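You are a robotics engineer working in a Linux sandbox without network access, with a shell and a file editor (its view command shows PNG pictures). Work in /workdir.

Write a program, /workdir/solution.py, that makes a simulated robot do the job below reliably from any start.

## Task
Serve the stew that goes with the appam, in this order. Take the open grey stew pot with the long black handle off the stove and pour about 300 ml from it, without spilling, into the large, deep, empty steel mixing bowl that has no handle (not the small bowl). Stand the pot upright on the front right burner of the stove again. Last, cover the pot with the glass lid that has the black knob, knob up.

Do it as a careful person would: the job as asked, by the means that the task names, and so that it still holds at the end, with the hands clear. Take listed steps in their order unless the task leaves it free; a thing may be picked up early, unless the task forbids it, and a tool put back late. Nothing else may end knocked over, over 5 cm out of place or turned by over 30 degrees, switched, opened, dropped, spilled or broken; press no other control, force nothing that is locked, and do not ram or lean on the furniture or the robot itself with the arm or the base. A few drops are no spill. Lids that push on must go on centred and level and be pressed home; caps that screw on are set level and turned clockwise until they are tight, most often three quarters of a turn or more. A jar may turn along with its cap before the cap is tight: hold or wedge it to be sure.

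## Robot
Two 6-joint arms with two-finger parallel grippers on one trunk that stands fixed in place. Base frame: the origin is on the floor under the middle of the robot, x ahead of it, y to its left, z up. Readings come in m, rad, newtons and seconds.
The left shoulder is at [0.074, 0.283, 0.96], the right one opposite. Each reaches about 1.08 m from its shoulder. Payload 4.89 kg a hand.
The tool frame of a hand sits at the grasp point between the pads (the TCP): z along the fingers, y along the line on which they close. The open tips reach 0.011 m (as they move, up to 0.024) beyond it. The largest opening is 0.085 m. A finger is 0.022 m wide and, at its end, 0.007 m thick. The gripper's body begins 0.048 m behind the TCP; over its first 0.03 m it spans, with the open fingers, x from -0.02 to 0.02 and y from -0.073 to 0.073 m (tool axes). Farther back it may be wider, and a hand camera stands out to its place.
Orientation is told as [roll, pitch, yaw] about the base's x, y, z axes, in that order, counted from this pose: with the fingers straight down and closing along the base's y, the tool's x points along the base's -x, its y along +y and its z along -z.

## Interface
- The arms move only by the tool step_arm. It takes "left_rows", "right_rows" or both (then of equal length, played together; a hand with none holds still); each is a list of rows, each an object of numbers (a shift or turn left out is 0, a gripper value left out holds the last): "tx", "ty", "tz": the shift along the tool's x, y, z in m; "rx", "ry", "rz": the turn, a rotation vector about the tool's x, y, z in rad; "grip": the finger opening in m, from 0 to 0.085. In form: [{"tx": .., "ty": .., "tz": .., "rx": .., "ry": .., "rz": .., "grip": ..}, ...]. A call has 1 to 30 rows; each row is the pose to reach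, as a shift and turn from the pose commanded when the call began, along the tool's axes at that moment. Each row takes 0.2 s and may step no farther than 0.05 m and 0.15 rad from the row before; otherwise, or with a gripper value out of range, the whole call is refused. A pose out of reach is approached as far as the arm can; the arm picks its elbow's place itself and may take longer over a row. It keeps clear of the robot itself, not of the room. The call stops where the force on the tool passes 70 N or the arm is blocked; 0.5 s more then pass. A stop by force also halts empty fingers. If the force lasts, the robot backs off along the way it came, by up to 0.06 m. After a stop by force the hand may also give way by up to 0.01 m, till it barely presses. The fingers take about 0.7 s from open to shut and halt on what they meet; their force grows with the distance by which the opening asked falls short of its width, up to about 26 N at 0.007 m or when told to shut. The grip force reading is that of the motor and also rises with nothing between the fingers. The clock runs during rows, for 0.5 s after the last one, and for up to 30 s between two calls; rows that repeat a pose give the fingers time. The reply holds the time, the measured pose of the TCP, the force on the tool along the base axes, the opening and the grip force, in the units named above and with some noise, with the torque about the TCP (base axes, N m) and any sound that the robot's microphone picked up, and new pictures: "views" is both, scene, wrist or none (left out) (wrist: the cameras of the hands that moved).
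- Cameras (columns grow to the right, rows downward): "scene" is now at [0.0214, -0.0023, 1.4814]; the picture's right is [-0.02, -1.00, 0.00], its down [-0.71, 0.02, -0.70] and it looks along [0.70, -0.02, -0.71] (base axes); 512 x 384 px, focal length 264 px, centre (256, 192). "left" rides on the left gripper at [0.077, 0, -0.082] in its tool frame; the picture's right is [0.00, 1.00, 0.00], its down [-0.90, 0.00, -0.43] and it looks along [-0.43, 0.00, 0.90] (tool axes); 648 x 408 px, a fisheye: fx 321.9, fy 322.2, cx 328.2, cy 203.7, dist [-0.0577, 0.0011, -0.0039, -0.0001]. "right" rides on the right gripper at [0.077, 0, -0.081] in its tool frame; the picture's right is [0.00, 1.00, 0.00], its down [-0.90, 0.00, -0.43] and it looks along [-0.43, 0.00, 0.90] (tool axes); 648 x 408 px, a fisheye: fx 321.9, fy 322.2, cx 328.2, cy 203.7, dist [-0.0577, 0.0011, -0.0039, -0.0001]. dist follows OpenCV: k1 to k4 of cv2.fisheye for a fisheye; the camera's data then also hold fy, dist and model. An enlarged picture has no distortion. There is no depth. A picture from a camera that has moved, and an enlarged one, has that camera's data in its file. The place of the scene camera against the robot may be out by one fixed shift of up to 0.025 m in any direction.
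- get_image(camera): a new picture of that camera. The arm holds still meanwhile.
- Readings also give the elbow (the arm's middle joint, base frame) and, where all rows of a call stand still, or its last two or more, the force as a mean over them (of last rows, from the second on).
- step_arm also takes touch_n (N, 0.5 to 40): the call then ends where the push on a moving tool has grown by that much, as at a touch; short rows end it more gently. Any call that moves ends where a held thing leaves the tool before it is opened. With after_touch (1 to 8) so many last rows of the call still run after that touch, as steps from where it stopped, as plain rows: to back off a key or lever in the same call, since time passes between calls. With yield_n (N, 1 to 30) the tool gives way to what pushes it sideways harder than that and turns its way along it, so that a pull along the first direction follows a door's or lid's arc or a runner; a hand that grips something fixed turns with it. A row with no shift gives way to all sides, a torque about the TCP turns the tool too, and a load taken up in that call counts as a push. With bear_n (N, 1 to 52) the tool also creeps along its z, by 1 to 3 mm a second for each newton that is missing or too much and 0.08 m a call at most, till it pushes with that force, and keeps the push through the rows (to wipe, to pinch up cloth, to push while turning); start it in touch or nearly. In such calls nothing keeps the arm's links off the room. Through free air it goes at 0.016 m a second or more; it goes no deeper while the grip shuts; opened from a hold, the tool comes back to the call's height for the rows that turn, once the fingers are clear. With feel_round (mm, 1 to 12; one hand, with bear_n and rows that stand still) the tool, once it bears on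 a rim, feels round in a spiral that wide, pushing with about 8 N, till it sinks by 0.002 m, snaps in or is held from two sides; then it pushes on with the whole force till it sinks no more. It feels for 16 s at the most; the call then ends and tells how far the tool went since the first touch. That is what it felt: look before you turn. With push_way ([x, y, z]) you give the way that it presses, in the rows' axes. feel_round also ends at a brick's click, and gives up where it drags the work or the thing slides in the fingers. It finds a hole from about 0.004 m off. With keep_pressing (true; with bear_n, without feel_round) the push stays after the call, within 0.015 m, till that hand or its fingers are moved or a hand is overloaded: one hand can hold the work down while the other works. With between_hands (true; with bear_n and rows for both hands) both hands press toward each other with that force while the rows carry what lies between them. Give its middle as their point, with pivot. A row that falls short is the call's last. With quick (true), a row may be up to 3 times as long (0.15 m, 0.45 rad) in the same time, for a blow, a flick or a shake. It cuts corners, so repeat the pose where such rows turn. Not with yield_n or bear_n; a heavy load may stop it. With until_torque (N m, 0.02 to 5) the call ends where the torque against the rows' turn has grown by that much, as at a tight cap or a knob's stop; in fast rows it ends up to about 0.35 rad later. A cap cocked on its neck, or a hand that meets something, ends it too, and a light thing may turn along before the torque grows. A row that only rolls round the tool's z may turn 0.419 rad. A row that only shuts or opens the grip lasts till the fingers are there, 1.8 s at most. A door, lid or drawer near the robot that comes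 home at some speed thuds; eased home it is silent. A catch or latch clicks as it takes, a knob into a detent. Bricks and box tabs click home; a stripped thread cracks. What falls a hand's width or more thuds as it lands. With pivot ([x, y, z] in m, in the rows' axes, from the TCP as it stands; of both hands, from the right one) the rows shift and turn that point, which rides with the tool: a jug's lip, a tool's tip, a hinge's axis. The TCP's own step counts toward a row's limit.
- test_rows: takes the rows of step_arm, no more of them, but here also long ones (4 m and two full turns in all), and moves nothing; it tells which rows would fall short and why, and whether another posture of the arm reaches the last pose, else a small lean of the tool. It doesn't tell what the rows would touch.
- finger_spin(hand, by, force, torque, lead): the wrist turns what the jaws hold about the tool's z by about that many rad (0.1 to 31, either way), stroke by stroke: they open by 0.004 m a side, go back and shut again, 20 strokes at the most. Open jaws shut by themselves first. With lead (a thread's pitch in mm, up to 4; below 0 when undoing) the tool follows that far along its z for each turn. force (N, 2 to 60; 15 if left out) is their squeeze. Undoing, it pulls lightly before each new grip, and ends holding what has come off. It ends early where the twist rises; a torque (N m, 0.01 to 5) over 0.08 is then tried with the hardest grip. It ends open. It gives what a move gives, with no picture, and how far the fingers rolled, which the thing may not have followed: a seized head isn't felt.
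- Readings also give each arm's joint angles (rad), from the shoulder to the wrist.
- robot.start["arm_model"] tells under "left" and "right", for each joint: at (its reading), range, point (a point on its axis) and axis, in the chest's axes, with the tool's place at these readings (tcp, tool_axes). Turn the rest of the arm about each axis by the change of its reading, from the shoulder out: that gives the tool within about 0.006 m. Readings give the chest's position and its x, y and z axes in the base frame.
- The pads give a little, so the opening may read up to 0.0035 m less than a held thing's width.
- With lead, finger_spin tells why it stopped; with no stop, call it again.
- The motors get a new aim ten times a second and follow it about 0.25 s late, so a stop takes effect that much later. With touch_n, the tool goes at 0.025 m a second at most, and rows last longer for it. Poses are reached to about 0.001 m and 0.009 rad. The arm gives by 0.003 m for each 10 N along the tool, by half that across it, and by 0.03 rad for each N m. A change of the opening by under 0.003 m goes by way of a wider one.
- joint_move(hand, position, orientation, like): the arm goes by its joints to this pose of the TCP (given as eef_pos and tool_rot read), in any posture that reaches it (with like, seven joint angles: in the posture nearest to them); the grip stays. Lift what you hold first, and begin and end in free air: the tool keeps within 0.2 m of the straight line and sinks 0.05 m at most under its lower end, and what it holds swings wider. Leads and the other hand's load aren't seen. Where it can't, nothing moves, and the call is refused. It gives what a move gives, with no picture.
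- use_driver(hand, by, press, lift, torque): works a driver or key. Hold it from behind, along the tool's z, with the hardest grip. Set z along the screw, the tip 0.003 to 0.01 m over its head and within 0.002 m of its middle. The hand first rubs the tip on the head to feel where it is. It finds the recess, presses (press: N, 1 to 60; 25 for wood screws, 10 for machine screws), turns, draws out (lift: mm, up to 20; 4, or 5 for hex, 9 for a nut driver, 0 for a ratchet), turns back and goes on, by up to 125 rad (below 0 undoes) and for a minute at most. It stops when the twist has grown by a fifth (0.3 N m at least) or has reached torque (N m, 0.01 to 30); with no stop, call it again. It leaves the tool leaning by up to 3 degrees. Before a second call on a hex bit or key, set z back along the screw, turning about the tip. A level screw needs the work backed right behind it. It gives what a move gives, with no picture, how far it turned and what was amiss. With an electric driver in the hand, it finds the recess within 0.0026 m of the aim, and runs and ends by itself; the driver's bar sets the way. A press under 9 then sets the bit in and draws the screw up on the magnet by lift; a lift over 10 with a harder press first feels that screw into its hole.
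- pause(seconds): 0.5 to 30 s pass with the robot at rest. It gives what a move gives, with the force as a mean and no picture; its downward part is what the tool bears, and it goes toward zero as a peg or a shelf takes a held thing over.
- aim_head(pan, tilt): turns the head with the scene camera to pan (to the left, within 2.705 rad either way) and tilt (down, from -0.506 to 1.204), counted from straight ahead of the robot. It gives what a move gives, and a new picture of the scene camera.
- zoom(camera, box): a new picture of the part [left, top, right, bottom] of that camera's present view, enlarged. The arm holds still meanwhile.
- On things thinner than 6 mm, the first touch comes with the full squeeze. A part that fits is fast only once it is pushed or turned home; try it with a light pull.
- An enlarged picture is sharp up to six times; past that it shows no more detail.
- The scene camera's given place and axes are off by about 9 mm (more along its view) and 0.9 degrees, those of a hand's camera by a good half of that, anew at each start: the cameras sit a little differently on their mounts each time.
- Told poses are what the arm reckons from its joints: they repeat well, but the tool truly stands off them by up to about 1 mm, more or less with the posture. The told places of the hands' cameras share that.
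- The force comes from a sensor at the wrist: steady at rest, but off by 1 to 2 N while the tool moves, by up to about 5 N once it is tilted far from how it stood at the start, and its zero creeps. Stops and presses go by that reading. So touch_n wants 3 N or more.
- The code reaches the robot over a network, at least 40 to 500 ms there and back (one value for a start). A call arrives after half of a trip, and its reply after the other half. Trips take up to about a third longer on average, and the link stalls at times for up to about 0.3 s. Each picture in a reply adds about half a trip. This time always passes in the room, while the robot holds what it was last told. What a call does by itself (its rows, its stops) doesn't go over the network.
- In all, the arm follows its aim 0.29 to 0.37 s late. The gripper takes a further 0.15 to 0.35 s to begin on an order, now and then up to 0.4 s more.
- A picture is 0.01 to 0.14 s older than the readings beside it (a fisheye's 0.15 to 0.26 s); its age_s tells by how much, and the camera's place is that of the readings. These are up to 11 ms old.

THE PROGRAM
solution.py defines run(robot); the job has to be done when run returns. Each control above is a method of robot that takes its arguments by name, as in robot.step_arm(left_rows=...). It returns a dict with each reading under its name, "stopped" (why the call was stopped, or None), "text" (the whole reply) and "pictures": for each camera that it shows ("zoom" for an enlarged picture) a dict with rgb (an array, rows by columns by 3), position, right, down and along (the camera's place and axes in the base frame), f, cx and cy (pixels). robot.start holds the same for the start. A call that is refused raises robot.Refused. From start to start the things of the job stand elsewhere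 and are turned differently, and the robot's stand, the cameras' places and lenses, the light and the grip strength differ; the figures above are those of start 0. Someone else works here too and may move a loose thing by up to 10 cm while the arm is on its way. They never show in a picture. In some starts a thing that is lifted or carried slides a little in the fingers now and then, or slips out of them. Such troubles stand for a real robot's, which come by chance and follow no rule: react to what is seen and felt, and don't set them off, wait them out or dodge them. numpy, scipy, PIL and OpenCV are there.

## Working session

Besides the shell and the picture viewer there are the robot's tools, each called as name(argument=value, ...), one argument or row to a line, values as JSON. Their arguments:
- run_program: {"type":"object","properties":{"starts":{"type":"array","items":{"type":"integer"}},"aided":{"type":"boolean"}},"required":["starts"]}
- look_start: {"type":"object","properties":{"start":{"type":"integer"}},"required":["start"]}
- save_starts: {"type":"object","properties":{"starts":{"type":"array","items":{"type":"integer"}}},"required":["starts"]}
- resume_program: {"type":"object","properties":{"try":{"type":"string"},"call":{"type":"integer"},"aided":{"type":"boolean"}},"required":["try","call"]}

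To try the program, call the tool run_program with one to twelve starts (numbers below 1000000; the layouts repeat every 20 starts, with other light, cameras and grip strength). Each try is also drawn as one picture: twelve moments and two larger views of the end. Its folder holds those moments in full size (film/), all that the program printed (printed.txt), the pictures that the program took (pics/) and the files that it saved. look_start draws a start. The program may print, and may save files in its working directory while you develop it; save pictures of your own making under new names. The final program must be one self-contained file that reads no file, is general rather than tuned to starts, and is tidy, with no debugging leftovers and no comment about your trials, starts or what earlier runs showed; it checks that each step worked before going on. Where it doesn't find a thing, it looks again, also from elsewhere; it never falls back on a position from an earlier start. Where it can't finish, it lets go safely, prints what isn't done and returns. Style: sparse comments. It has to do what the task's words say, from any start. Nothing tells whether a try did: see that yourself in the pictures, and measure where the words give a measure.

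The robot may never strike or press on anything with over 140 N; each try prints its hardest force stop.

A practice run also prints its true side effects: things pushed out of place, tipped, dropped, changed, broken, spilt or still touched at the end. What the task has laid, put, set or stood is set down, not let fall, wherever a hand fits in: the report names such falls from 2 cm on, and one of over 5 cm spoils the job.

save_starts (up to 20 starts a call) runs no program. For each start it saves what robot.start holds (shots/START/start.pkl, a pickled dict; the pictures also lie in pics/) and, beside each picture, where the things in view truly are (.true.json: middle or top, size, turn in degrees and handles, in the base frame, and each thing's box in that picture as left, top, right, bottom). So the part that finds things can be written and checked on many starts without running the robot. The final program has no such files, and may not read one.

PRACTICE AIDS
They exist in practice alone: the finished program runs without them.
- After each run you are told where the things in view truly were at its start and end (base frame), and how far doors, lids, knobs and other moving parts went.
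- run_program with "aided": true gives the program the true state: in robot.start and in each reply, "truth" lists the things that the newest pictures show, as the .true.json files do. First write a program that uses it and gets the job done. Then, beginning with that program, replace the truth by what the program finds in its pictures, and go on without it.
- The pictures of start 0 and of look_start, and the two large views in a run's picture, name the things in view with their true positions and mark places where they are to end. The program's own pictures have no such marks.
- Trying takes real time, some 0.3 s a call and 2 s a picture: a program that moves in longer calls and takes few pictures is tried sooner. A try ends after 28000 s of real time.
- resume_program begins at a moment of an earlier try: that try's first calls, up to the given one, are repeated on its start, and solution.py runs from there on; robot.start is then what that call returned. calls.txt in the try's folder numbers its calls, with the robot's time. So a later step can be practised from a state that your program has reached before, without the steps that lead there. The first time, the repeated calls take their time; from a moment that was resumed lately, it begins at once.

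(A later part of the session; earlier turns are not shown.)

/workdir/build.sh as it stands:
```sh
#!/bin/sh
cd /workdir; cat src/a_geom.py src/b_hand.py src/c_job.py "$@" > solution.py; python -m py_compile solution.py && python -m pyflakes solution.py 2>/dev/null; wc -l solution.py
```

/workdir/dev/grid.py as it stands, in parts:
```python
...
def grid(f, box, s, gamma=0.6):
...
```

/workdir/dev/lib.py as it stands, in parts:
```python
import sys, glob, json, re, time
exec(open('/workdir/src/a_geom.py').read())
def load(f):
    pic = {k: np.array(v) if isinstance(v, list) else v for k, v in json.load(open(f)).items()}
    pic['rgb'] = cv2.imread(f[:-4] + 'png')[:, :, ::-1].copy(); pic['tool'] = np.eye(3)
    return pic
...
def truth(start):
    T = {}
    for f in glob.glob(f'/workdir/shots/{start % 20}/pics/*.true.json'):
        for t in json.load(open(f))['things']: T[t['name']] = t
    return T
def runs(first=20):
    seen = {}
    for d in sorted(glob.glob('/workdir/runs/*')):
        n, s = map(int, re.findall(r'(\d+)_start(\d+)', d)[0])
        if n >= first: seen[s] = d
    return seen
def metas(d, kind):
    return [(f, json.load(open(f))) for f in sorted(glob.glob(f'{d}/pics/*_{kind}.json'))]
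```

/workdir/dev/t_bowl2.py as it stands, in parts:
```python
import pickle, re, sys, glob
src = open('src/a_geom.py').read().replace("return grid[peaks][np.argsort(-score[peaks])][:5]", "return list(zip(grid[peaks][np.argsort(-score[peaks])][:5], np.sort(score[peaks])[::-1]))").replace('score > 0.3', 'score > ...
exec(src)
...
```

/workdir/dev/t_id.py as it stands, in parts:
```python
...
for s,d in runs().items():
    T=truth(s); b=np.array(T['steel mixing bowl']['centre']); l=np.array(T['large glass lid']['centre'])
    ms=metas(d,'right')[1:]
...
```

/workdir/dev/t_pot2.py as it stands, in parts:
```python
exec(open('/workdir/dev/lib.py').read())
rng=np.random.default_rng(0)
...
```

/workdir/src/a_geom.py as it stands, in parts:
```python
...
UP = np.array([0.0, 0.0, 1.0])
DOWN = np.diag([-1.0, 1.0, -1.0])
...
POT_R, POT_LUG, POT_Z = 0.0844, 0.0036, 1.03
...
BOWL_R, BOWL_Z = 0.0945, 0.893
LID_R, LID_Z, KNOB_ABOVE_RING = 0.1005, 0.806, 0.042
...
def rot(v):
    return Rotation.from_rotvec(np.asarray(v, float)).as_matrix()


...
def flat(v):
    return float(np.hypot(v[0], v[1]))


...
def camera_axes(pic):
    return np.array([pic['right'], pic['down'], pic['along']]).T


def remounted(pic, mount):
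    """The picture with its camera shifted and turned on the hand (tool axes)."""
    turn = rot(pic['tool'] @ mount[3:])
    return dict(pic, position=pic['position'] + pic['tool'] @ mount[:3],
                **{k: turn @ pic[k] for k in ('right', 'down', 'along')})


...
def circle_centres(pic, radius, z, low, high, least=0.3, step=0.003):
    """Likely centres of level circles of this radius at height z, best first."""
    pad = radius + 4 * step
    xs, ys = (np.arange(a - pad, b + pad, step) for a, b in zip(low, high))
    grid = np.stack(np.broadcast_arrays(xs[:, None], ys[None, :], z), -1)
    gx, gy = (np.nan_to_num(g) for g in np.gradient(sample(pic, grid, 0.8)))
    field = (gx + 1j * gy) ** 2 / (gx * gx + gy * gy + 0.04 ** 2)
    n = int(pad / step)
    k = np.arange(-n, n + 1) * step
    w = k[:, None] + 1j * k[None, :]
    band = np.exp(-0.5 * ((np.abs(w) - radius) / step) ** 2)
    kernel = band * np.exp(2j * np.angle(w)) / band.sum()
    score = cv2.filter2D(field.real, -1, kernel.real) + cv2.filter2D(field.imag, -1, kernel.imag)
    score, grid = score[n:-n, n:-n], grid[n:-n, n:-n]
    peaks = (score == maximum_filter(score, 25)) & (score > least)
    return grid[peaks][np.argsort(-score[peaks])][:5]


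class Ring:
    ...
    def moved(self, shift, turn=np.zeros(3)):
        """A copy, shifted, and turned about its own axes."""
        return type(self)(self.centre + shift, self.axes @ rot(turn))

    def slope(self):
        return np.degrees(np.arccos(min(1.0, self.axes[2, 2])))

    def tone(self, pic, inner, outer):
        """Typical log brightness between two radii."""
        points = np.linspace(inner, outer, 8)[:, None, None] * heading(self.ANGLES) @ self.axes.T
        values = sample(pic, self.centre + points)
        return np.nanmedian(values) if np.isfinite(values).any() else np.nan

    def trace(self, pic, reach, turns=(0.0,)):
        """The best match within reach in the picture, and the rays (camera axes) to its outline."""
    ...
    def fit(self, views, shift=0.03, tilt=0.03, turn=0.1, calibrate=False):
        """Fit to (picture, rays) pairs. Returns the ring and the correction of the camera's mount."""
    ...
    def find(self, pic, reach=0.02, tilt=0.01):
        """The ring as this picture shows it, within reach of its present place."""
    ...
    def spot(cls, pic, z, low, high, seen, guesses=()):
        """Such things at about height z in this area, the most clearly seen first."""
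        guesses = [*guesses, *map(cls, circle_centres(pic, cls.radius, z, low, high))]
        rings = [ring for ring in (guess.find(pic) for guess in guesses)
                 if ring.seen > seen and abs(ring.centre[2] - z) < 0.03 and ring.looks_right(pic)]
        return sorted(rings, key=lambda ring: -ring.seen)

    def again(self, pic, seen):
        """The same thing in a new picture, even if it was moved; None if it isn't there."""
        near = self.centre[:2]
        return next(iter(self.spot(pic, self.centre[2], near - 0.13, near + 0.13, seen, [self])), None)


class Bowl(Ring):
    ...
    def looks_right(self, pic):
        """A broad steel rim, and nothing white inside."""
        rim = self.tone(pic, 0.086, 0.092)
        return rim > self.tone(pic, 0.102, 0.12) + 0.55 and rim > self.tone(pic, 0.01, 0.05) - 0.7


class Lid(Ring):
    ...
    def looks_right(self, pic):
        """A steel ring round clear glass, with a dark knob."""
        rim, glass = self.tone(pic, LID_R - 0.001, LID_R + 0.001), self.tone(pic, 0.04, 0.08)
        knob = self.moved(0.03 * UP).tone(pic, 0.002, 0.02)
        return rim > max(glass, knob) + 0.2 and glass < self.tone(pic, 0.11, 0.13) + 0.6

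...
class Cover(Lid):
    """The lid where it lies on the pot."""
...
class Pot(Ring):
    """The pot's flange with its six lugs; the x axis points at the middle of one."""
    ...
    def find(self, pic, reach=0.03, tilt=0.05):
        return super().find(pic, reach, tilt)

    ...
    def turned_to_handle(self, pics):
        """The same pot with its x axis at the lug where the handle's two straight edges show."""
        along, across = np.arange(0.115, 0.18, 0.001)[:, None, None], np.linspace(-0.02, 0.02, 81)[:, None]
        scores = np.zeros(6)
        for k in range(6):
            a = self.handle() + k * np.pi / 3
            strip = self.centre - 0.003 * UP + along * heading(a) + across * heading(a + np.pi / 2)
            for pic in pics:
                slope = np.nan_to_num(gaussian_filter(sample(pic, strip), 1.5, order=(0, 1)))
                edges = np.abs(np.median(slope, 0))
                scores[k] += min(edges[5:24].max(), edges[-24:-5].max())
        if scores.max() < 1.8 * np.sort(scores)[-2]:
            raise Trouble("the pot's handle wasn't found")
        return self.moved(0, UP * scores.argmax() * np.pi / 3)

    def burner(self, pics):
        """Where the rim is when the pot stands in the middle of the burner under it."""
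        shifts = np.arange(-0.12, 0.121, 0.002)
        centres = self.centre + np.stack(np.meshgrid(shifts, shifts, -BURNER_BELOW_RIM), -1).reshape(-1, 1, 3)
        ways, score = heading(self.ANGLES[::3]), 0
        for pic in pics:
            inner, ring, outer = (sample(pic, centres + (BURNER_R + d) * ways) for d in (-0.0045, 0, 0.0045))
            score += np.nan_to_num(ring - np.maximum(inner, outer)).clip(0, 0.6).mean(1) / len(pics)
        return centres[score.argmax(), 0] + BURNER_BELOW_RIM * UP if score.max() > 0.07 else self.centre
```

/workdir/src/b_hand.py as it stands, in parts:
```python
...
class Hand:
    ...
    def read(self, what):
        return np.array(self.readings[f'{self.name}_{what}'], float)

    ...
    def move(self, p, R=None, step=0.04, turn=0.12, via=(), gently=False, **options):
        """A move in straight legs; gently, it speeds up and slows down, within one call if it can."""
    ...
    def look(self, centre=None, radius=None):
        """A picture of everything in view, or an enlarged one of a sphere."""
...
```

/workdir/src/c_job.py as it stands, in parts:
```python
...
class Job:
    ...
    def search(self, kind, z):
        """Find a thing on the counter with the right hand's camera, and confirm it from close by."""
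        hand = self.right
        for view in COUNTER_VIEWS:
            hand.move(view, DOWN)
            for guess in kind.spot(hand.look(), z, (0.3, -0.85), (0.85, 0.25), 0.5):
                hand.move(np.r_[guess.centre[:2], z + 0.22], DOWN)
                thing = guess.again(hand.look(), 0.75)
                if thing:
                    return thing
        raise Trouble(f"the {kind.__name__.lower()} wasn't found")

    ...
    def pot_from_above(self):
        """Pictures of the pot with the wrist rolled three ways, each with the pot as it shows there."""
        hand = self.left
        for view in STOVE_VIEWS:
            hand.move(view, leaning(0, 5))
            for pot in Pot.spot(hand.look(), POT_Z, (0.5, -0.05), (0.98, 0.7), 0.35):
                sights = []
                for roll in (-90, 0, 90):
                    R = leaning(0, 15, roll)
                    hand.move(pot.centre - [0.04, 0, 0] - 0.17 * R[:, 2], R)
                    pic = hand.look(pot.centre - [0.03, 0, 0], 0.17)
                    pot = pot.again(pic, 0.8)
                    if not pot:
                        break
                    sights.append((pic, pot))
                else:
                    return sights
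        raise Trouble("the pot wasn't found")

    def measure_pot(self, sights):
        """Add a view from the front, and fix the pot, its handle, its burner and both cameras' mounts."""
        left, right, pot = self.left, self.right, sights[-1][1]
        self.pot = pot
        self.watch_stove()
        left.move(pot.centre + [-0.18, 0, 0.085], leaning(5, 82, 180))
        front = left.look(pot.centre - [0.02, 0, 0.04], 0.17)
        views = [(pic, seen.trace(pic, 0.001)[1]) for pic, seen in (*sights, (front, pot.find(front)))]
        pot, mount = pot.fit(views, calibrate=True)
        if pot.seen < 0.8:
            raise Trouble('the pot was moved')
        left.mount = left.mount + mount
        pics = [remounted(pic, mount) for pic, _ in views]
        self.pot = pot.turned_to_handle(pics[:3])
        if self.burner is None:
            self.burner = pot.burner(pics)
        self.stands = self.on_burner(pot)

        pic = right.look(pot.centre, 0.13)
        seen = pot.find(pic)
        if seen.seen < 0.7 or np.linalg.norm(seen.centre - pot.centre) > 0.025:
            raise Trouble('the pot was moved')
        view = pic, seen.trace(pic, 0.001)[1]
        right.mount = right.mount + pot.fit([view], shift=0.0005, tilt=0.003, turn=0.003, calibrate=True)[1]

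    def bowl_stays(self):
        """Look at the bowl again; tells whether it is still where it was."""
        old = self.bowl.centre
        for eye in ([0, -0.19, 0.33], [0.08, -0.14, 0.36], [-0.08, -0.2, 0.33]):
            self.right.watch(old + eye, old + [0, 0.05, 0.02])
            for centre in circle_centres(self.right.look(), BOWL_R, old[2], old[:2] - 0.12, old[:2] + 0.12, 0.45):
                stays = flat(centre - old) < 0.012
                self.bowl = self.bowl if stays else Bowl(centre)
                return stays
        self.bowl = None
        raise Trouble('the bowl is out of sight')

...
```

```bash
cd /workdir; cat /tmp/bash_jobs.1000/630578d9c1dd/stdout
```

```text
17 [0.6  0.97 0.91 0.98] 2 | 1 [0.66 0.   0.   0.  ] 1 | 12 [0.57 0.   0.   0.  ] 1 | 4 [0.52 0.   0.   0.  ] 1 | 8 [0.65 0.   0.   0.  ] 1 | 3 [0.65 0.   0.   0.81] 1 | 94 [0.54 0.84 0.71 0.84] 1 | 60 [0.57 0.9  0.97 0.96] 1 | 25 [0.64 0.91 0.79 0.9 ] 1 | 45 [0.66 0.91 0.87 0.94] 1 | 49 [0.52 0.91 0.91 0.92] 2 | 0 [0.62 0.91 0.97 0.95] 1 | 43 [0.68 0.92 0.89 0.93] 1 | 20 [0.72 0.92 0.9  0.95] 1 | 89 [0.59 0.92 0.93 0.93] 2 | 42 [0.66 0.92 0.94 0.93] 1 | 99 [0.62 0.92 0.94 0.95] 1 | 93 [0.69 0.92 0.97 0.92] 1 | 91 [0.72 0.92 0.97 0.93] 1 | 5 [0.63 0.92 0.98 0.93] 2 | 96 [0.64 0.93 0.83 0.91] 1 | 48 [0.64 0.93 0.83 0.93] 1 | 53 [0.61 0.93 0.86 0.9 ] 1 | 32 [0.63 0.93 0.88 0.95] 1 | 69 [0.68 0.93 0.91 0.92] 2 | 27 [0.65 0.93 0.91 0.96] 2 | 23 [0.69 0.93 0.92 0.93] 1 | 98 [0.51 0.93 0.92 0.93] 1 | 41 [0.61 0.93 0.96 0.92] 1 | 52 [0.64 0.93 0.98 0.96] 1 | 24 [0.61 0.94 0.85 0.94] 1 | 97 [0.55 0.94 0.86 0.92] 1 | 62 [0.68 0.94 0.89 0.94] 1 | 30 [0.67 0.94 0.91 0.94] 1 | 83 [0.73 0.94 0.93 0.93] 1 | 28 [0.58 0.94 0.94 0.93] 1 | 74 [0.63 0.94 0.95 0.94] 1 | 55 [0.63 0.94 0.96 0.92] 2 | 87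 [0.56 0.94 0.96 0.95] 2 | 81 [0.64 0.94 0.96 0.98] 1 | 88 [0.63 0.94 0.97 0.96] 2 | 33 [0.64 0.94 0.99 0.97] 2 | 26 [0.71 0.95 0.88 0.95] 1 | 86 [0.62 0.95 0.93 0.93] 1 | 46 [0.61 0.95 0.93 0.93] 2 | 73 [0.67 0.95 0.94 0.92] 1 | 29 [0.64 0.95 0.94 0.98] 2 | 31 [0.63 0.95 0.96 0.96] 1 | 22 [0.69 0.95 0.97 0.95] 1 | 90 [0.61 0.95 0.99 0.95] 1 | 84 [0.63 0.96 0.89 0.92] 2 | 85 [0.68 0.96 0.93 0.97] 1 | 54 [0.64 0.96 0.94 0.94] 1 | 77 [0.64 0.96 0.94 0.94] 2 | 80 [0.69 0.96 0.95 0.95] 1 | 92 [0.69 0.96 0.98 0.94] 1 | 21 [0.63 0.96 0.99 0.94] 1 | 70 [0.61 0.97 0.94 0.96] 1 | 44 [0.62 0.97 0.95 0.92] 1 | 51 [0.66 0.97 0.96 0.93] 1 | 15 [0.56 0.97 0.96 0.93] 2 | 37 [0.58 0.97 0.97 0.93] 1 | 50 [0.65 0.97 0.98 0.97] 1 | 47 [0.54 0.97 0.99 0.97] 2 | 63 [0.74 0.98 0.97 0.94] 1 | 34 [0.63 0.99 0.94 0.98] 1 | 40 [0.62 0.99 0.97 0.93] 1 | 82 [0.68 0.99 0.97 0.96] 2 | 95 [0.67 0.99 0.97 0.96] 2 | [(np.float64(0.71), 9, 4, 82), (np.float64(0.68), 1, 3, 27), (np.float64(0.66), 9, 3, 81), (np.float64(0.64), 8, 3, 99), (np.float64(0.63), 11, 4, 99), (np.float64(0.63), 10, 5, 22), (np.float64(0.63), 0, 7, 46), (np.float64(0.62), 12, 3, 50), (np.float64(0.62), 9, 4, 60), (np.float64(0.62), 7, 3, 47), (np.float64(0.61), 10, 4, 95), (np.float64(0.61), 6, 4, 87), (np.float64(0.61), 1, 4, 41), (np.float64(0.59), 13, 4, 80), (np.float64(0.59), 8, 5, 82)] 275 | 
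```

```bash
cd /workdir; cat > dev/t_pot3.py <<'E'
exec(open('/workdir/dev/lib.py').read())
way = np.array([0.1, 0.24, -0.28])
rows=[]
for s,d in runs(22).items():
    Z=[(f,m) for f,m in metas(d,'zoom')]
    R=[f for f,m in Z if m['position'][1] < 0.2 and m['position'][0] > 0.55 and abs(m['position'][2] - 1.31) < 0.015 and m['along'][0] > 0.15]
    F=[(f,m) for f,m in Z if m['along'][0]>0.6 and m['position'][2]<1.25 and m['position'][1]>0.15]
    if len(R)<2: continue
    row=[]
    for f in R[:2]:
        pic=load(f)
        fits=[Pot(pic['position'] + way + k, rot(UP * np.radians(140))).find(pic).find(pic, 0.008) for k in ([0, 0, 0], [0.012, 0.005, 0])]
        pot=max(fits,key=lambda p:p.seen); row.append(pot.seen)
        if f==R[0] and F: row.append(pot.find(load(F[0][0])).seen)
    rows.append((s,*row))
    
for k in (1,2,3): print(sorted((round(float(r[k]),2),r[0]) for r in rows if len(r)>3)[:10], np.median([r[k] for r in rows if len(r)>3]))
E
cat > dev/t_stay.py <<'E'
exec(open('/workdir/dev/lib.py').read().replace("exec(open('/workdir/src/a_geom.py').read())", open('/workdir/src/a_geom.py').read().replace("return grid[peaks][np.argsort(-score[peaks])][:5]", "return list(zip(grid[peaks][np.argsort(-score[peaks])][:5], np.sort(score[peaks])[::-1]))")))
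for s,d in runs(22).items():
    b=np.array(truth(s)['steel mixing bowl']['centre']); row=[]
    for f,m in metas(d,'right'):
        if m['along'][1]<0.3: continue
        c=np.array(m['position'])-[0,-0.19,0.33]
        hits=circle_centres(load(f),BOWL_R,BOWL_Z,c[:2]-0.12,c[:2]+0.12,0.15)
        row.append(' '.join('%d:%d'%(flat(g-b)*1e3,sc*100) for g,sc in hits[:2]))
    print(s,' | '.join(row[:7]))
E
export OMP_NUM_THREADS=1 OPENBLAS_NUM_THREADS=1; (python dev/t_pot3.py > /tmp/pot3.txt &) ; time python dev/t_stay.py; sleep 100; cat /tmp/pot3.txt
```

```text
20 4:76 | 4:74 | 5:65 128:23 | 5:65 127:21 | 5:64 126:22
21 4:69 | 4:66
24 4:71 | 3:70
28 6:80 | 5:68 164:18 | 7:60 162:16 | 7:60 159:16
25 5:77 | 3:75
22 9:78 | 6:68 | 8:59 76:29 | 6:61 74:24
23 4:77 | 6:65 171:15 | 6:62 107:16 | 6:60
27 3:78 | 4:70 | 2:59 135:17 | 2:57 133:20
30 2:76 165:15 | 3:67 157:19 | 3:55 155:17 | 3:53 155:21
31 6:73 | 6:58 | 4:47 81:19 | 7:44 56:19
37 5:61 | 4:59 | 4:47 128:36 | 4:46 124:35
17 1:74 | 2:72 | 1:61 127:22 | 1:59 126:21
26 1:80 | 1:66 | 2:58 127:20 | 2:60 127:23
29 4:75 | 4:74 85:21 | 7:59 | 7:58 132:15
32 8:69 179:22 | 7:75 | 9:70 | 9:56 136:18 | 10:54 121:27 | 8:46 152:43 | 223:30 150:29
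33 5:62 159:17 | 2:78 | 4:72 154:16 | 1:59 149:23 | 3:45 136:27 | 4:48 182:46 | 251:30 146:27
34 4:69 172:19 | 3:74 | 2:69 | 2:59 74:26 | 2:42 146:34 | 144:51 0:42 | 233:34 158:27
40 
41 
42 
43 
44 6:59 | 7:60 170:16 | 7:62 170:15 | 4:54 135:35 | 4:52 133:34
45 
46 
47 
48 
49 7:63 | 8:59 92:26 | 7:48 121:35 | 6:61 79:27 | 6:63 79:27 | 6:58 133:32 | 9:58 133:34
50 
51 6:78 | 4:72 | 4:59 | 4:61
52 
53 3:78 | 3:69 | 0:61 128:20 | 0:60 155:20
54 14:74 | 16:76 | 10:67 | 12:54 | 12:55 | 12:56 51:26
55 5:82 | 4:65 | 5:54 | 4:53
60 
62 
63 
69 
70 
73 
74 
77 
80 3:80 | 5:77 166:16 | 3:63 120:15 | 3:62 124:15
81 1:84 | 4:71 | 2:61 | 3:57
82 2:76 | 2:75 | 2:62 | 2:59
83 6:63 | 8:61 | 7:58 75:28 | 11:51 63:29 | 6:59 76:27 | 6:60 76:26 | 9:50 67:28
84 4:76 | 7:69 80:28 | 7:60 80:27 | 7:58
85 10:77 | 6:70 88:21 | 8:57 88:21 | 8:57 136:20
86 8:86 | 11:77 | 12:64 | 12:60
87 6:74 | 6:71 | 6:62 | 6:60 141:17
88 3:81 174:15 | 9:69 174:16 | 6:56 174:15 | 6:57 53:20
89 3:73 | 4:69 | 4:59 | 4:57
90 5:78 156:16 | 5:67 | 8:57 | 5:56
91 2:82 | 1:73 | 1:61 | 2:59 137:16
92 9:74 | 9:69 | 11:58 | 11:59 102:15
93 3:75 | 3:75 | 3:59 64:28 | 6:56 106:15
94 
95 3:84 | 8:70 | 6:61 | 6:59
96 6:79 162:16 | 8:77 172:20 | 4:70 172:22 | 4:60 67:28 | 7:57 174:19
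97 7:73 | 5:67 | 5:57 71:24 | 5:54 124:15
98 6:77 164:15 | 7:75 164:15 | 7:66 131:16 | 6:62 132:15
99 283:30 223:17 | 287:31 233:16 | 287:30 208:18 | 178:32 304:24 | 180:30 347:26 | 137:46 383:24 | 180:31 356:28
real	0m8.051s
user	0m6.977s
sys	0m0.668s
```

```bash
sleep 60; cat /tmp/pot3.txt; pgrep -f t_pot3
```

```text
9658
```

```bash
cd /workdir; python - <<'E'
import pickle,numpy as np
out=pickle.load(open('/tmp/id.pkl','rb'))
np.set_printoptions(precision=3,suppress=True,linewidth=200)
for k in (0,1):
  for lab in ('bowl','lid'):
    A=np.array([o[6]-o[9] for o in out if o[0]==lab and o[1]==k]); print(k,lab,np.nanpercentile(A,[0,5,50,95,100]))
  A=np.array([o[6]-o[9] for o in out if o[0]=='other' and o[1]==k and o[8]-o[7]>1.2]); print(k,'white',np.nanpercentile(A,[0,5,50,95,100]))
for o in out:
    if o[0]=='other' and o[8]-o[7]<=1.2 and o[6]-o[7]>0.6 and o[8]-o[7]>0.4: print(o[1],o[2],o[3],'%.2f %.1f rim %.2f wall %.2f in %.2f'%(o[4],o[5],o[6]-o[7],o[9]-o[7],o[8]-o[7]))
for o in out:
    if o[0]=='bowl' and (o[6]-o[9]<0.25 or abs(o[3][2]-0.893)>0.014): print('B',o[1],o[2],o[3],'%.2f %.1f rim %.2f wall %.2f in %.2f'%(o[4],o[5],o[6]-o[7],o[9]-o[7],o[8]-o[7]))
E
cat /tmp/pot3.txt
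```

```text
0 bowl [0.262 0.316 0.394 0.507 0.52 ]
0 lid [0.225 0.237 0.297 0.358 0.374]
0 white [-0.202 -0.165 -0.031  0.163  0.213]
1 bowl [0.167 0.387 0.461 0.56  0.577]
1 lid [-0.123  0.019  0.275  0.323  0.335]
1 white [-0.251 -0.245 -0.152  0.012  0.11 ]
1 21 [ 0.878 -0.504  0.858] 0.52 2.5 rim 0.85 wall 0.11 in 0.43
1 55 [ 0.81  -0.546  0.871] 0.47 1.9 rim 0.87 wall 0.55 in 0.78
1 84 [ 0.854 -0.328  0.904] 0.47 1.7 rim 1.00 wall 1.02 in 1.08
1 90 [ 0.808 -0.339  0.892] 0.47 1.3 rim 1.15 wall 1.14 in 1.20
1 91 [ 0.816 -0.303  0.873] 0.54 0.6 rim 1.16 wall 1.21 in 1.16
1 95 [ 0.827 -0.356  0.872] 0.67 1.7 rim 1.37 wall 1.12 in 0.42
B 0 23 [ 0.548 -0.043  0.91 ] 0.99 2.2 rim 1.14 wall 0.74 in 1.02
B 0 55 [ 0.563 -0.136  0.907] 0.98 0.3 rim 1.17 wall 0.75 in 1.05
B 1 55 [ 0.564 -0.137  0.902] 0.95 0.5 rim 1.28 wall 1.11 in 0.91
B 0 83 [ 0.547 -0.049  0.878] 0.96 0.8 rim 1.20 wall 0.77 in 1.04
B 1 83 [ 0.55  -0.044  0.877] 0.99 0.7 rim 1.03 wall 0.55 in 0.96
B 0 84 [ 0.605 -0.074  0.907] 0.98 0.6 rim 1.26 wall 0.83 in 1.08
B 0 86 [0.609 0.006 0.911] 0.94 1.6 rim 1.20 wall 0.90 in 1.05
B 0 88 [ 0.611 -0.052  0.908] 0.98 0.3 rim 1.20 wall 0.81 in 1.04
B 0 95 [ 0.564 -0.128  0.909] 0.97 0.9 rim 1.17 wall 0.77 in 1.07
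B 0 99 [ 0.516 -0.024  0.91 ] 0.81 1.8 rim 1.09 wall 0.67 in 0.97
B 1 99 [ 0.515 -0.024  0.909] 0.76 1.3 rim 1.07 wall 0.83 in 0.82
```

```bash
cd /workdir; cat /tmp/pot3.txt; cat > dev/t_id2.py <<'E'
exec(open('/workdir/dev/lib.py').read())
import pickle
out=[]
for s,d in runs(22).items():
    T=truth(s); b=np.array(T['steel mixing bowl']['centre']); l=np.array(T['large glass lid']['centre'])
    ms=[(f,m) for f,m in metas(d,'right')[1:] if abs(m['along'][1])<0.1]
    over=[x for x in ms if x[1]['position'][2]>1.33][:2]; close=[x for x in ms if 1.07<x[1]['position'][2]<1.135][:1]
    for k,(f,m) in [(0,x) for x in over]+[(1,x) for x in close]:
        pic=load(f)
        for c in circle_centres(pic,LID_R,LID_Z,(0.3,-0.85),(0.85,0.25)):
            r=Lid(c).find(pic)
            if r.seen<0.4: continue
            lab='bowl' if flat(r.centre-b)<0.08 else 'lid' if flat(r.centre-l)<0.05 else 'other'
            t=lambda a,b: r.tone(pic,a,b)
            rim,glass,knob,o=t(LID_R-.001,LID_R+.001),t(.04,.08),r.moved(0.03 * UP).tone(pic, 0.002, 0.02),t(.11,.13)
            out.append((lab,k,s,r.centre,r.seen,r.slope(),rim-glass,rim-knob,glass-o,r.looks_right(pic)))
np.set_printoptions(precision=3,suppress=True,linewidth=200)
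for k in (0,1):
  for lab in ('lid','bowl','other'):
    R=[o for o in out if o[0]==lab and o[1]==k]
    if not R: continue
    A=np.array([[o[3][2],*o[4:9]] for o in R])
    P=[o for o in R if o[9] and abs(o[3][2]-LID_Z)<0.03 and o[4]>0.5]
    print(k,lab,len(R),'pass',len(P))
    for q in (0,5,50,95,100): print('    ',q,np.nanpercentile(A,q,0))
    if lab!='lid':
        for o in P[:12]: print(o[2],o[3],np.array(o[4:9]))
E
export OMP_NUM_THREADS=1 OPENBLAS_NUM_THREADS=1; time python dev/t_id2.py; cat /tmp/pot3.txt
```

```text
0 lid 99 pass 99
     0 [0.783 0.672 0.027 0.395 0.519 0.204]
     5 [0.789 0.728 0.106 0.411 0.544 0.234]
     50 [0.803 0.867 0.54  0.495 0.611 0.291]
     95 [0.811 0.939 1.248 0.572 0.712 0.345]
     100 [0.817 0.978 1.606 0.607 0.739 0.353]
0 bowl 94 pass 0
     0 [ 0.808  0.4    0.38  -0.015 -0.306  0.619]
     5 [ 0.823  0.435  0.847  0.033 -0.235  0.75 ]
     50 [0.835 0.528 1.786 0.282 0.037 0.925]
     95 [0.846 0.674 2.546 0.456 0.491 1.2  ]
     100 [0.85  0.733 2.961 0.58  0.633 1.263]
0 other 153 pass 3
     0 [ 0.754  0.406  0.073 -0.159 -0.69   0.152]
     5 [ 0.766  0.442  0.238 -0.08  -0.348  0.211]
     50 [0.785 0.606 1.268 0.131 0.066 0.613]
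     95 [0.867 0.768 2.492 0.542 0.855 1.51 ]
     100 [0.87  0.85  3.266 0.779 0.934 1.553]
34 [ 0.877 -0.602  0.781] [0.533 0.679 0.455 0.402 0.369]
34 [ 0.88  -0.601  0.779] [0.544 0.943 0.635 0.337 0.251]
62 [ 0.868 -0.538  0.789] [0.522 0.428 0.425 0.771 0.506]
1 lid 38 pass 38
     0 [0.786 0.906 0.115 0.528 0.642 0.175]
     5 [0.794 0.938 0.169 0.561 0.658 0.196]
     50 [0.808 0.983 0.582 0.591 0.721 0.256]
     95 [0.815 1.    1.181 0.625 0.753 0.324]
     100 [0.815 1.    1.325 0.648 0.76  0.343]
1 bowl 2 pass 0
     0 [0.851 0.461 1.627 0.152 0.091 0.914]
     5 [0.852 0.464 1.662 0.152 0.094 0.916]
     50 [0.859 0.494 1.977 0.155 0.125 0.935]
     95 [0.865 0.524 2.293 0.158 0.155 0.954]
     100 [0.866 0.528 2.328 0.159 0.159 0.956]
1 other 13 pass 1
     0 [ 0.806  0.406  0.079 -0.086 -0.651  0.349]
     5 [ 0.808  0.419  0.179 -0.058 -0.544  0.356]
     50 [0.839 0.622 0.782 0.058 0.07  0.614]
     95 [0.85  0.794 1.633 0.626 0.642 1.39 ]
     100 [0.857 0.878 2.033 0.641 0.643 1.416]
83 [ 0.816 -0.555  0.806] [0.622 0.855 0.467 0.361 0.576]
[(0.99, 52), (1.0, 17), (1.0, 20), (1.0, 21), (1.0, 22), (1.0, 23), (1.0, 24), (1.0, 25), (1.0, 26), (1.0, 27)] 1.0
[(0.71, 25), (0.71, 96), (0.74, 28), (0.76, 48), (0.78, 45), (0.78, 62), (0.78, 81), (0.79, 26), (0.8, 89), (0.81, 32)] 0.8888888888888888
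[(1.0, 17), (1.0, 20), (1.0, 21), (1.0, 22), (1.0, 23), (1.0, 24), (1.0, 25), (1.0, 26), (1.0, 27), (1.0, 28)] 1.0
real	1m50.714s
user	1m43.717s
sys	0m6.425s
```

```bash
cd /workdir; cat > dev/t_marg.py <<'E'
exec(open('/workdir/dev/lib.py').read().replace("exec(open('/workdir/src/a_geom.py').read())", open('/workdir/src/a_geom.py').read().replace("        if scores.max() < 1.8", "        LOG.append(scores.max() / np.sort(scores)[-2])\n        if scores.max() < 0").replace("        return centres[score.argmax()", "        LOG.append(score.max())\n        return centres[score.argmax()")))
part=int(sys.argv[1])
for s,d in list(runs(22).items())[part::2]:
    LOG=[]
    L=metas(d,'left'); Z=metas(d,'zoom')
    pic=load(L[1][0]); pots=Pot.spot(pic, POT_Z, (0.5, -0.05), (0.98, 0.7), 0.35); pot=pots[0]
    tones=[pot.tone(pic,.005,.04)-pot.tone(pic,.1,.12)]; sights=[]
    for f,m in Z[:3]:
        pic=load(f); pot=pot.again(pic,0.6); sights.append((pic,pot)); tones.append(pot.tone(pic,.005,.04)-pot.tone(pic,.1,.12))
    if s!=94: front=load(Z[3][0]); sights.append((front,pot.find(front)))
    # tool axes from the camera's axes
    E=np.array([[0,1,0],[-0.9,0,-0.43],[-0.43,0,0.9]]).T; E/=np.linalg.norm(E,axis=0)
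    for p,_ in sights: p['tool']=camera_axes(p)@E.T
    views=[(p,q.trace(p,0.001)[1]) for p,q in sights]
    pot,mount=pot.fit(views,calibrate=True)
    pics=[remounted(p,mount) for p,_ in views]
    pot.turned_to_handle(pics[:3]); b=pot.burner(pics)
    line='%d tone %.2f joint %.2f ratio %.2f handle %.1f burner %.2f'%(s,min(tones),pot.seen,pot.seen/np.mean([q.seen for _,q in sights]),*LOG)
    T=truth(s); l=np.array(T['large glass lid']['centre'])
    for f,m in L[2:]:
        pic=load(f); pos=pic['position']
        if pos[2]<1.08:
            c=pos+pic['along']*(LID_Z-pos[2])/pic['along'][2]
            fits=[Lid(g).find(pic) for g in circle_centres(pic,LID_R,LID_Z,c[:2]-0.12,c[:2]+0.12)]
            if fits:
                r=max(fits,key=lambda r:r.seen); t=lambda a,b: r.tone(pic,a,b)
                rim,glass,knob,o=t(LID_R-.001,LID_R+.001),t(.04,.08),r.moved(0.03 * UP).tone(pic, 0.002, 0.02),t(.11,.13)
                line+=' lid %.2f %.2f %.2f'%(r.seen,rim-max(glass,knob),glass-o)
        elif flat(pos-pot.centre)<0.2 and pos[2]<1.36 and pic['along'][0]>-0.3:
            r=max([Cover(b).find(pic)]+[Cover(g).find(pic) for g in circle_centres(pic,LID_R,b[2],b[:2]-0.13,b[:2]+0.13)],key=lambda r:r.seen*(abs(r.centre[2]-b[2])<0.03))
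            line+=' cover %.2f %.2f %d'%(r.seen,r.tone(pic,.045,.065)-r.moved(0.03*UP).tone(pic,.002,.02),np.linalg.norm(r.centre-b)*1e3)
    print(line,flush=True)
E
export OMP_NUM_THREADS=1 OPENBLAS_NUM_THREADS=1; python dev/t_marg.py 0 > /tmp/mg0.txt 2>&1 & python dev/t_marg.py 1 > /tmp/mg1.txt 2>&1; wait; cat /tmp/mg0.txt /tmp/mg1.txt | cut -c1-150
```

```text
20 tone 1.48 joint 0.91 ratio 1.00 handle 5.0 burner 0.10 cover 0.27 -0.28 20 lid 0.82 0.55 0.24 lid 0.78 0.54 0.24 cover 0.84 0.74 6
24 tone 1.39 joint 0.89 ratio 1.00 handle 3.7 burner 0.08
25 tone 1.43 joint 0.84 ratio 0.99 handle 3.1 burner 0.10
23 tone 1.49 joint 0.88 ratio 0.97 handle 4.4 burner 0.09 cover 0.24 -0.22 28 lid 0.84 0.57 0.24 cover 0.18 -0.26 20 lid 0.80 0.56 0.26 cover 0.19 -0.
30 tone 1.48 joint 0.90 ratio 0.99 handle 7.4 burner 0.09 cover 0.28 -0.18 28 lid 0.85 0.59 0.30 cover 0.92 0.70 9
37 tone 1.42 joint 0.93 ratio 0.99 handle 3.9 burner 0.11 cover 0.23 -0.29 15 lid 0.81 0.63 0.18 cover 0.89 0.76 12
26 tone 1.42 joint 0.88 ratio 0.99 handle 4.0 burner 0.09 cover 0.21 -0.26 18 lid 0.78 0.58 0.19 lid 0.79 0.58 0.17 cover 0.93 0.83 10
32 tone 1.51 joint 0.88 ratio 0.99 handle 4.8 burner 0.08 cover 0.22 -0.28 22 lid 0.85 0.57 0.25 cover 0.71 0.69 19 cover 0.69 0.69 19 cover 0.56 0.71
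34 tone 1.54 joint 0.96 ratio 1.00 handle 4.5 burner 0.10 cover 0.28 -0.24 34 lid 0.86 0.57 0.25 cover 0.71 0.69 15 cover 0.69 0.70 17 cover 0.65 0.74
41 tone 1.50 joint 0.93 ratio 1.00 handle 5.1 burner 0.08
43 tone 1.47 joint 0.89 ratio 1.00 handle 5.5 burner 0.08
45 tone 1.41 joint 0.87 ratio 1.00 handle 5.1 burner 0.09
47 tone 1.48 joint 0.95 ratio 0.99 handle 4.7 burner 0.10
49 tone 1.44 joint 0.89 ratio 1.00 handle 4.5 burner 0.09 cover 0.26 -0.27 21 lid 0.83 0.61 0.28 cover 0.83 0.88 7
51 tone 1.48 joint 0.93 ratio 1.00 handle 3.2 burner 0.09 cover 0.22 -0.30 19 lid 0.78 0.59 0.27 cover 0.92 0.84 9
53 tone 1.45 joint 0.88 ratio 1.00 handle 3.9 burner 0.08 cover 0.26 -0.31 27 lid 0.87 0.57 0.34 lid 0.86 0.60 0.33 lid 0.82 0.55 0.36 cover 0.79 0.84
55 tone 1.40 joint 0.92 ratio 0.99 handle 4.3 burner 0.09 cover 0.22 -0.24 25 lid 0.83 0.56 0.30 lid 0.83 0.56 0.31 cover 0.24 -0.24 24 lid 0.83 0.54 
62 tone 1.41 joint 0.88 ratio 0.98 handle 8.2 burner 0.09
69 tone 1.51 joint 0.89 ratio 0.99 handle 4.0 burner 0.09
73 tone 1.47 joint 0.91 ratio 0.99 handle 4.5 burner 0.08
77 tone 1.49 joint 0.91 ratio 0.99 handle 6.2 burner 0.08
81 tone 1.53 joint 0.91 ratio 0.99 handle 3.7 burner 0.09 cover 0.18 -0.27 18 lid 0.83 0.57 0.27 cover 0.86 0.82 2
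83 tone 1.47 joint 0.92 ratio 1.00 handle 4.4 burner 0.09 cover 0.27 -0.20 25 lid 0.84 0.57 0.24 cover 0.93 0.82 7
85 tone 1.47 joint 0.93 ratio 0.99 handle 4.0 burner 0.09 cover 0.21 -0.31 21 lid 0.80 0.52 0.30 cover 0.91 0.80 6
87 tone 1.45 joint 0.94 ratio 0.99 handle 4.3 burner 0.09 cover 0.27 -0.20 33 lid 0.85 0.61 0.29 cover 0.92 0.88 7
89 tone 1.46 joint 0.90 ratio 1.00 handle 4.7 burner 0.09 cover 0.24 -0.28 16 lid 0.82 0.59 0.26 lid 0.82 0.59 0.25 cover 0.98 0.87 1
91 tone 1.50 joint 0.91 ratio 0.99 handle 4.7 burner 0.09 cover 0.27 -0.26 18 lid 0.78 0.58 0.26 cover 0.90 0.85 7
93 tone 1.49 joint 0.93 ratio 1.00 handle 5.1 burner 0.10 cover 0.22 -0.24 17 lid 0.82 0.56 0.23 cover 0.92 0.83 7
95 tone 1.49 joint 0.97 ratio 1.00 handle 4.3 burner 0.10 cover 0.23 -0.25 19 cover 0.19 -0.24 33 lid 0.85 0.55 0.35 cover 0.23 -0.25 19 lid 0.87 0.57
97 tone 1.40 joint 0.86 ratio 0.99 handle 4.5 burner 0.09 cover 0.27 -0.27 23 lid 0.78 0.59 0.22 cover 0.88 0.77 6
99 tone 1.53 joint 0.92 ratio 1.00 handle 3.1 burner 0.10 cover 0.26 -0.27 21 cover 0.24 -0.27 21 cover 0.27 -0.27 21 cover 0.23 -0.29 26 cover 0.27 -
21 tone 1.47 joint 0.95 ratio 0.99 handle 5.8 burner 0.09
28 tone 1.48 joint 0.84 ratio 0.99 handle 4.1 burner 0.08 cover 0.21 -0.30 20 lid 0.85 0.60 0.32 cover 0.84 0.79 10
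22 tone 1.52 joint 0.94 ratio 1.00 handle 4.3 burner 0.10 cover 0.23 -0.25 22 lid 0.84 0.59 0.21 cover 0.86 0.75 4
27 tone 1.43 joint 0.90 ratio 0.99 handle 4.6 burner 0.11 cover 0.21 -0.27 22 lid 0.83 0.60 0.30 cover 0.86 0.83 10
31 tone 1.50 joint 0.93 ratio 1.00 handle 3.8 burner 0.10 cover 0.18 -0.27 20 lid 0.79 0.59 0.26 lid 0.79 0.57 0.27 cover 0.88 0.76 3
17 tone 1.42 joint 0.92 ratio 1.00 handle 4.7 burner 0.09 cover 0.18 -0.20 33 cover 0.19 -0.26 14 cover 0.23 -0.28 34 lid 0.78 0.59 0.23 cover 0.92 0.
29 tone 1.51 joint 0.94 ratio 0.99 handle 6.5 burner 0.10 cover 0.22 -0.27 20 lid 0.80 0.59 0.29 cover 0.88 0.88 16
33 tone 1.46 joint 0.96 ratio 0.99 handle 3.5 burner 0.10 cover 0.22 -0.24 23 lid 0.82 0.55 0.20 cover 0.76 0.70 24 cover 0.73 0.69 24 cover 0.66 0.73
40 tone 1.53 joint 0.96 ratio 1.00 handle 3.0 burner 0.10
42 tone 1.42 joint 0.92 ratio 0.99 handle 4.5 burner 0.08
44 tone 1.52 joint 0.95 ratio 1.00 handle 3.6 burner 0.10 cover 0.22 -0.27 20 lid 0.84 0.58 0.32 cover 0.17 -0.27 20 lid 0.84 0.58 0.32 cover 0.90 0.7
46 tone 1.45 joint 0.92 ratio 1.00 handle 4.5 burner 0.08
48 tone 1.40 joint 0.86 ratio 0.99 handle 3.8 burner 0.09
50 tone 1.52 joint 0.95 ratio 1.00 handle 3.8 burner 0.09
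52 tone 1.54 joint 0.94 ratio 0.99 handle 4.1 burner 0.09
54 tone 1.51 joint 0.87 ratio 0.94 handle 3.6 burner 0.09 cover 0.22 -0.30 22 lid 0.85 0.58 0.28 cover 0.89 0.76 11
60 tone 1.49 joint 0.91 ratio 0.98 handle 4.5 burner 0.09
63 tone 1.48 joint 0.95 ratio 1.00 handle 4.3 burner 0.09
70 tone 1.54 joint 0.93 ratio 0.99 handle 5.4 burner 0.10
74 tone 1.45 joint 0.92 ratio 1.00 handle 4.0 burner 0.09
80 tone 1.49 joint 0.94 ratio 1.00 handle 5.6 burner 0.08 cover 0.19 -0.42 32 lid 0.79 0.56 0.25 cover 0.26 -0.45 39 lid 0.81 0.57 0.25 cover 0.87 0.8
82 tone 1.51 joint 0.96 ratio 0.99 handle 4.1 burner 0.11 cover 0.23 -0.25 19 lid 0.87 0.60 0.22 cover 0.92 0.81 3
84 tone 1.44 joint 0.89 ratio 0.99 handle 5.3 burner 0.08 cover 0.21 -0.34 28 lid 0.85 0.56 0.31 cover 0.91 0.77 8
86 tone 1.48 joint 0.92 ratio 1.00 handle 5.3 burner 0.08 cover 0.32 -0.16 39 lid 0.79 0.59 0.22 cover 0.96 0.86 12
88 tone 1.53 joint 0.93 ratio 0.99 handle 3.9 burner 0.09 cover 0.26 -0.22 23 lid 0.96 0.64 0.33 lid 0.92 0.61 0.26 lid 0.84 0.57 0.25 cover 0.89 0.78
90 tone 1.53 joint 0.96 ratio 0.99 handle 3.8 burner 0.10 cover 0.22 -0.26 21 lid 0.86 0.59 0.31 cover 0.89 0.77 5
92 tone 1.48 joint 0.94 ratio 1.00 handle 4.9 burner 0.08 cover 0.37 -0.17 36 lid 0.84 0.58 0.26 lid 0.87 0.60 0.27 lid 0.85 0.62 0.20 cover 0.41 -0.1
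94 tone 1.33 joint 0.79 ratio 1.00 handle 5.3 burner 0.12
96 tone 1.47 joint 0.83 ratio 0.99 handle 4.7 burner 0.08 cover 0.27 -0.17 31 lid 0.83 0.58 0.25 cover 0.88 0.79 11
98 tone 1.50 joint 0.89 ratio 0.99 handle 4.9 burner 0.08 cover 0.23 -0.26 15 lid 0.83 0.58 0.27 cover 0.92 0.83 7
```

```bash
cd /workdir; cp -r src dev/src_036; python - <<'E'
def sub(f, a, b):
    s = open(f).read(); assert s.count(a) == 1, (f, a, s.count(a)); open(f, 'w').write(s.replace(a, b))
g, j = 'src/a_geom.py', 'src/c_job.py'
sub(g, '''    def tone(self, pic, inner, outer):''', '''    def merit(self):
        return self.seen

    def tone(self, pic, inner, outer):''')
sub(g, '"""Such things at about height z in this area, the most clearly seen first."""', '"""Such things at about height z in this area, the likeliest first."""')
sub(g, 'return sorted(rings, key=lambda ring: -ring.seen)', 'return sorted(rings, key=cls.merit, reverse=True)')
sub(g, '''        """A broad steel rim, and nothing white inside."""
        rim = self.tone(pic, 0.086, 0.092)
        return rim > self.tone(pic, 0.102, 0.12) + 0.55 and rim > self.tone(pic, 0.01, 0.05) - 0.7
''', '''        """A broad steel rim, a darker wall and a bright bottom."""
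        rim, outside = self.tone(pic, 0.086, 0.092), self.tone(pic, 0.102, 0.12)
        wall, bottom = self.tone(pic, 0.055, 0.08), self.tone(pic, 0.01, 0.05)
        return rim > outside + 0.7 and rim > wall + 0.1 and bottom > outside + 0.5

    def merit(self):
        """The widest vessel is the one that seems highest."""
        return self.centre[2]
''')
sub(j, '''                hand.move(np.r_[guess.centre[:2], z + 0.22], DOWN)
                thing = guess.again(hand.look(), 0.75)
                if thing:
                    return thing
''', '''                place = np.r_[guess.centre[:2], z]
                hand.move(place + 0.22 * UP, DOWN)
                thing = kind(place).again(hand.look(), 0.75)
                if thing:
                    return kind(np.r_[thing.centre[:2], z])
''')
sub(j, 'pot = pot.again(pic, 0.8)', 'pot = pot.again(pic, 0.6)')
sub(j, '''        views = [(pic, seen.trace(pic, 0.001)[1]) for pic, seen in (*sights, (front, pot.find(front)))]
        pot, mount = pot.fit(views, calibrate=True)
        if pot.seen < 0.8:
''', '''        sights = [*sights, (front, pot.find(front))]
        views = [(pic, seen.trace(pic, 0.001)[1]) for pic, seen in sights]
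        pot, mount = pot.fit(views, calibrate=True)
        singly = [seen.seen for _, seen in sights]
        if min(singly) < 0.5 or pot.seen < 0.88 * np.mean(singly):
''')
sub(j, '''            for centre in circle_centres(self.right.look(), BOWL_R, old[2], old[:2] - 0.12, old[:2] + 0.12, 0.45):
                stays = flat(centre - old) < 0.012
                self.bowl = self.bowl if stays else Bowl(centre)
                return stays
''', '''            centres = circle_centres(self.right.look(), BOWL_R, BOWL_Z, old[:2] - 0.12, old[:2] + 0.12, 0.4)
            if any(flat(centre - old) < 0.015 for centre in centres):
                return True
            if len(centres):
                self.bowl = Bowl(centres[0])
                return False
''')
E
cat > dev/t_id3.py <<'E'
exec(open('/workdir/dev/lib.py').read())
part=int(sys.argv[1]); W=[]
for s,d in list(runs(22).items())[part::2]:
    T=truth(s); b=np.array(T['steel mixing bowl']['centre'])
    ms=[(f,m) for f,m in metas(d,'right')[1:] if abs(m['along'][1])<0.1]
    over=[x for x in ms if x[1]['position'][2]>1.33][:2]; row=[]
    for f,m in over:
        pic=load(f); rs=Bowl.spot(pic,BOWL_Z,(0.3,-0.85),(0.85,0.25),0.5)
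        row.append(' '.join('%d(%.2f)'%(flat(r.centre-b)*1e3,r.tone(pic,.086,.092)-r.tone(pic,.055,.08)) for r in rs) or 'NONE')
    f,m=ms[1]; pic=load(f); r=Bowl(np.r_[b[:2],BOWL_Z]).again(pic,0.75)
    row.append('%d s%.2f w%.2f'%(flat(r.centre-b)*1e3,r.seen,r.tone(pic,.086,.092)-r.tone(pic,.055,.08)) if r else 'NONE')
    print(s,'|'.join(row),end='; ',flush=True)
E
export OMP_NUM_THREADS=1 OPENBLAS_NUM_THREADS=1; python dev/t_id3.py 0 > /tmp/i0.txt 2>&1 & python dev/t_id3.py 1 > /tmp/i1.txt 2>&1; wait; cat /tmp/i0.txt /tmp/i1.txt
```

```text
20 10(0.32)|NONE|4 s0.99 w0.46; 24 7(0.50)|3 s0.99 w0.46; 25 8(0.45)|3 s1.00 w0.56; 23 2(0.42)|NONE|2 s0.99 w0.48; 30 1(0.49)|NONE|2 s1.00 w0.44; 37 5(0.34)|NONE|11 s0.80 w0.45; 26 10(0.45)|8(0.14)|1 s0.99 w0.54; 32 3(0.36)|5(0.21)|5 s1.00 w0.62; 34 6(0.43)|4(0.11)|2 s0.93 w0.43; 41 14(0.45)|10 s0.98 w0.48; 43 8(0.42)|5 s1.00 w0.51; 45 5(0.44)|1 s1.00 w0.56; 47 6(0.41)|5 s1.00 w0.42; 49 12(0.43)|NONE|9 s0.97 w0.49; 51 7(0.47)|NONE|5 s0.87 w0.42; 53 4(0.38)|NONE|0 s0.99 w0.57; 55 10(0.45)|NONE|11 s0.95 w0.17; 62 8(0.37)|8 s1.00 w0.55; 69 5(0.39)|3 s0.97 w0.50; 73 3(0.39)|5 s1.00 w0.58; 77 15(0.34)|11 s0.78 w0.47; 81 8(0.53)|7(0.12)|3 s1.00 w0.50; 83 8(0.47)|NONE|5 s0.99 w0.50; 85 13(0.43)|NONE|9 s1.00 w0.56; 87 3(0.40)|NONE|2 s1.00 w0.41; 89 6(0.35)|NONE|5 s0.96 w0.49; 91 3(0.48)|NONE|1 s0.83 w0.47; 93 5(0.40)|NONE|1 s1.00 w0.56; 95 6(0.42)|NONE|5 s1.00 w0.43; 97 9(0.39)|NONE|4 s0.86 w0.55; 99 9(0.48)|9(0.45)|10 s0.76 w0.22; 21 5(0.47)|6 s1.00 w0.45; 28 7(0.45)|NONE|6 s1.00 w0.45; 22 14(0.34)|NONE|4 s0.98 w0.49; 27 10(0.49)|NONE|3 s1.00 w0.44; 31 7(0.44)|NONE|6 s0.91 w0.44; 17 3(0.37)|NONE|0 s0.86 w0.46; 29 6(0.40)|NONE|2 s0.99 w0.57; 33 7(0.38)|5(0.19)|3 s1.00 w0.54; 40 8(0.31)|1 s0.94 w0.49; 42 12(0.35)|7 s1.00 w0.51; 44 11(0.42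)|NONE|9 s0.99 w0.45; 46 13(0.43)|7 s1.00 w0.49; 48 2(0.53)|6 s1.00 w0.55; 50 3(0.40)|1 s1.00 w0.49; 52 6(0.40)|2 s0.99 w0.58; 54 13(0.49)|NONE|12 s0.98 w0.52; 60 5(0.34)|11 s1.00 w0.56; 63 12(0.43)|6 s1.00 w0.48; 70 6(0.44)|7 s1.00 w0.43; 74 14(0.46)|6 s0.98 w0.41; 80 11(0.36)|NONE|5 s0.98 w0.59; 82 10(0.33)|NONE|2 s1.00 w0.46; 84 5(0.44)|NONE|1 s1.00 w0.47; 86 5(0.30)|NONE|3 s0.99 w0.43; 88 11(0.40)|NONE|5 s0.99 w0.43; 90 3(0.41)|NONE|0 s1.00 w0.41; 92 1(0.34)|NONE|8 s0.99 w0.58; 94 9(0.55)|4 s0.95 w0.53; 96 12(0.45)|NONE|9 s1.00 w0.52; 98 4(0.35)|NONE|3 s0.90 w0.41; 
```

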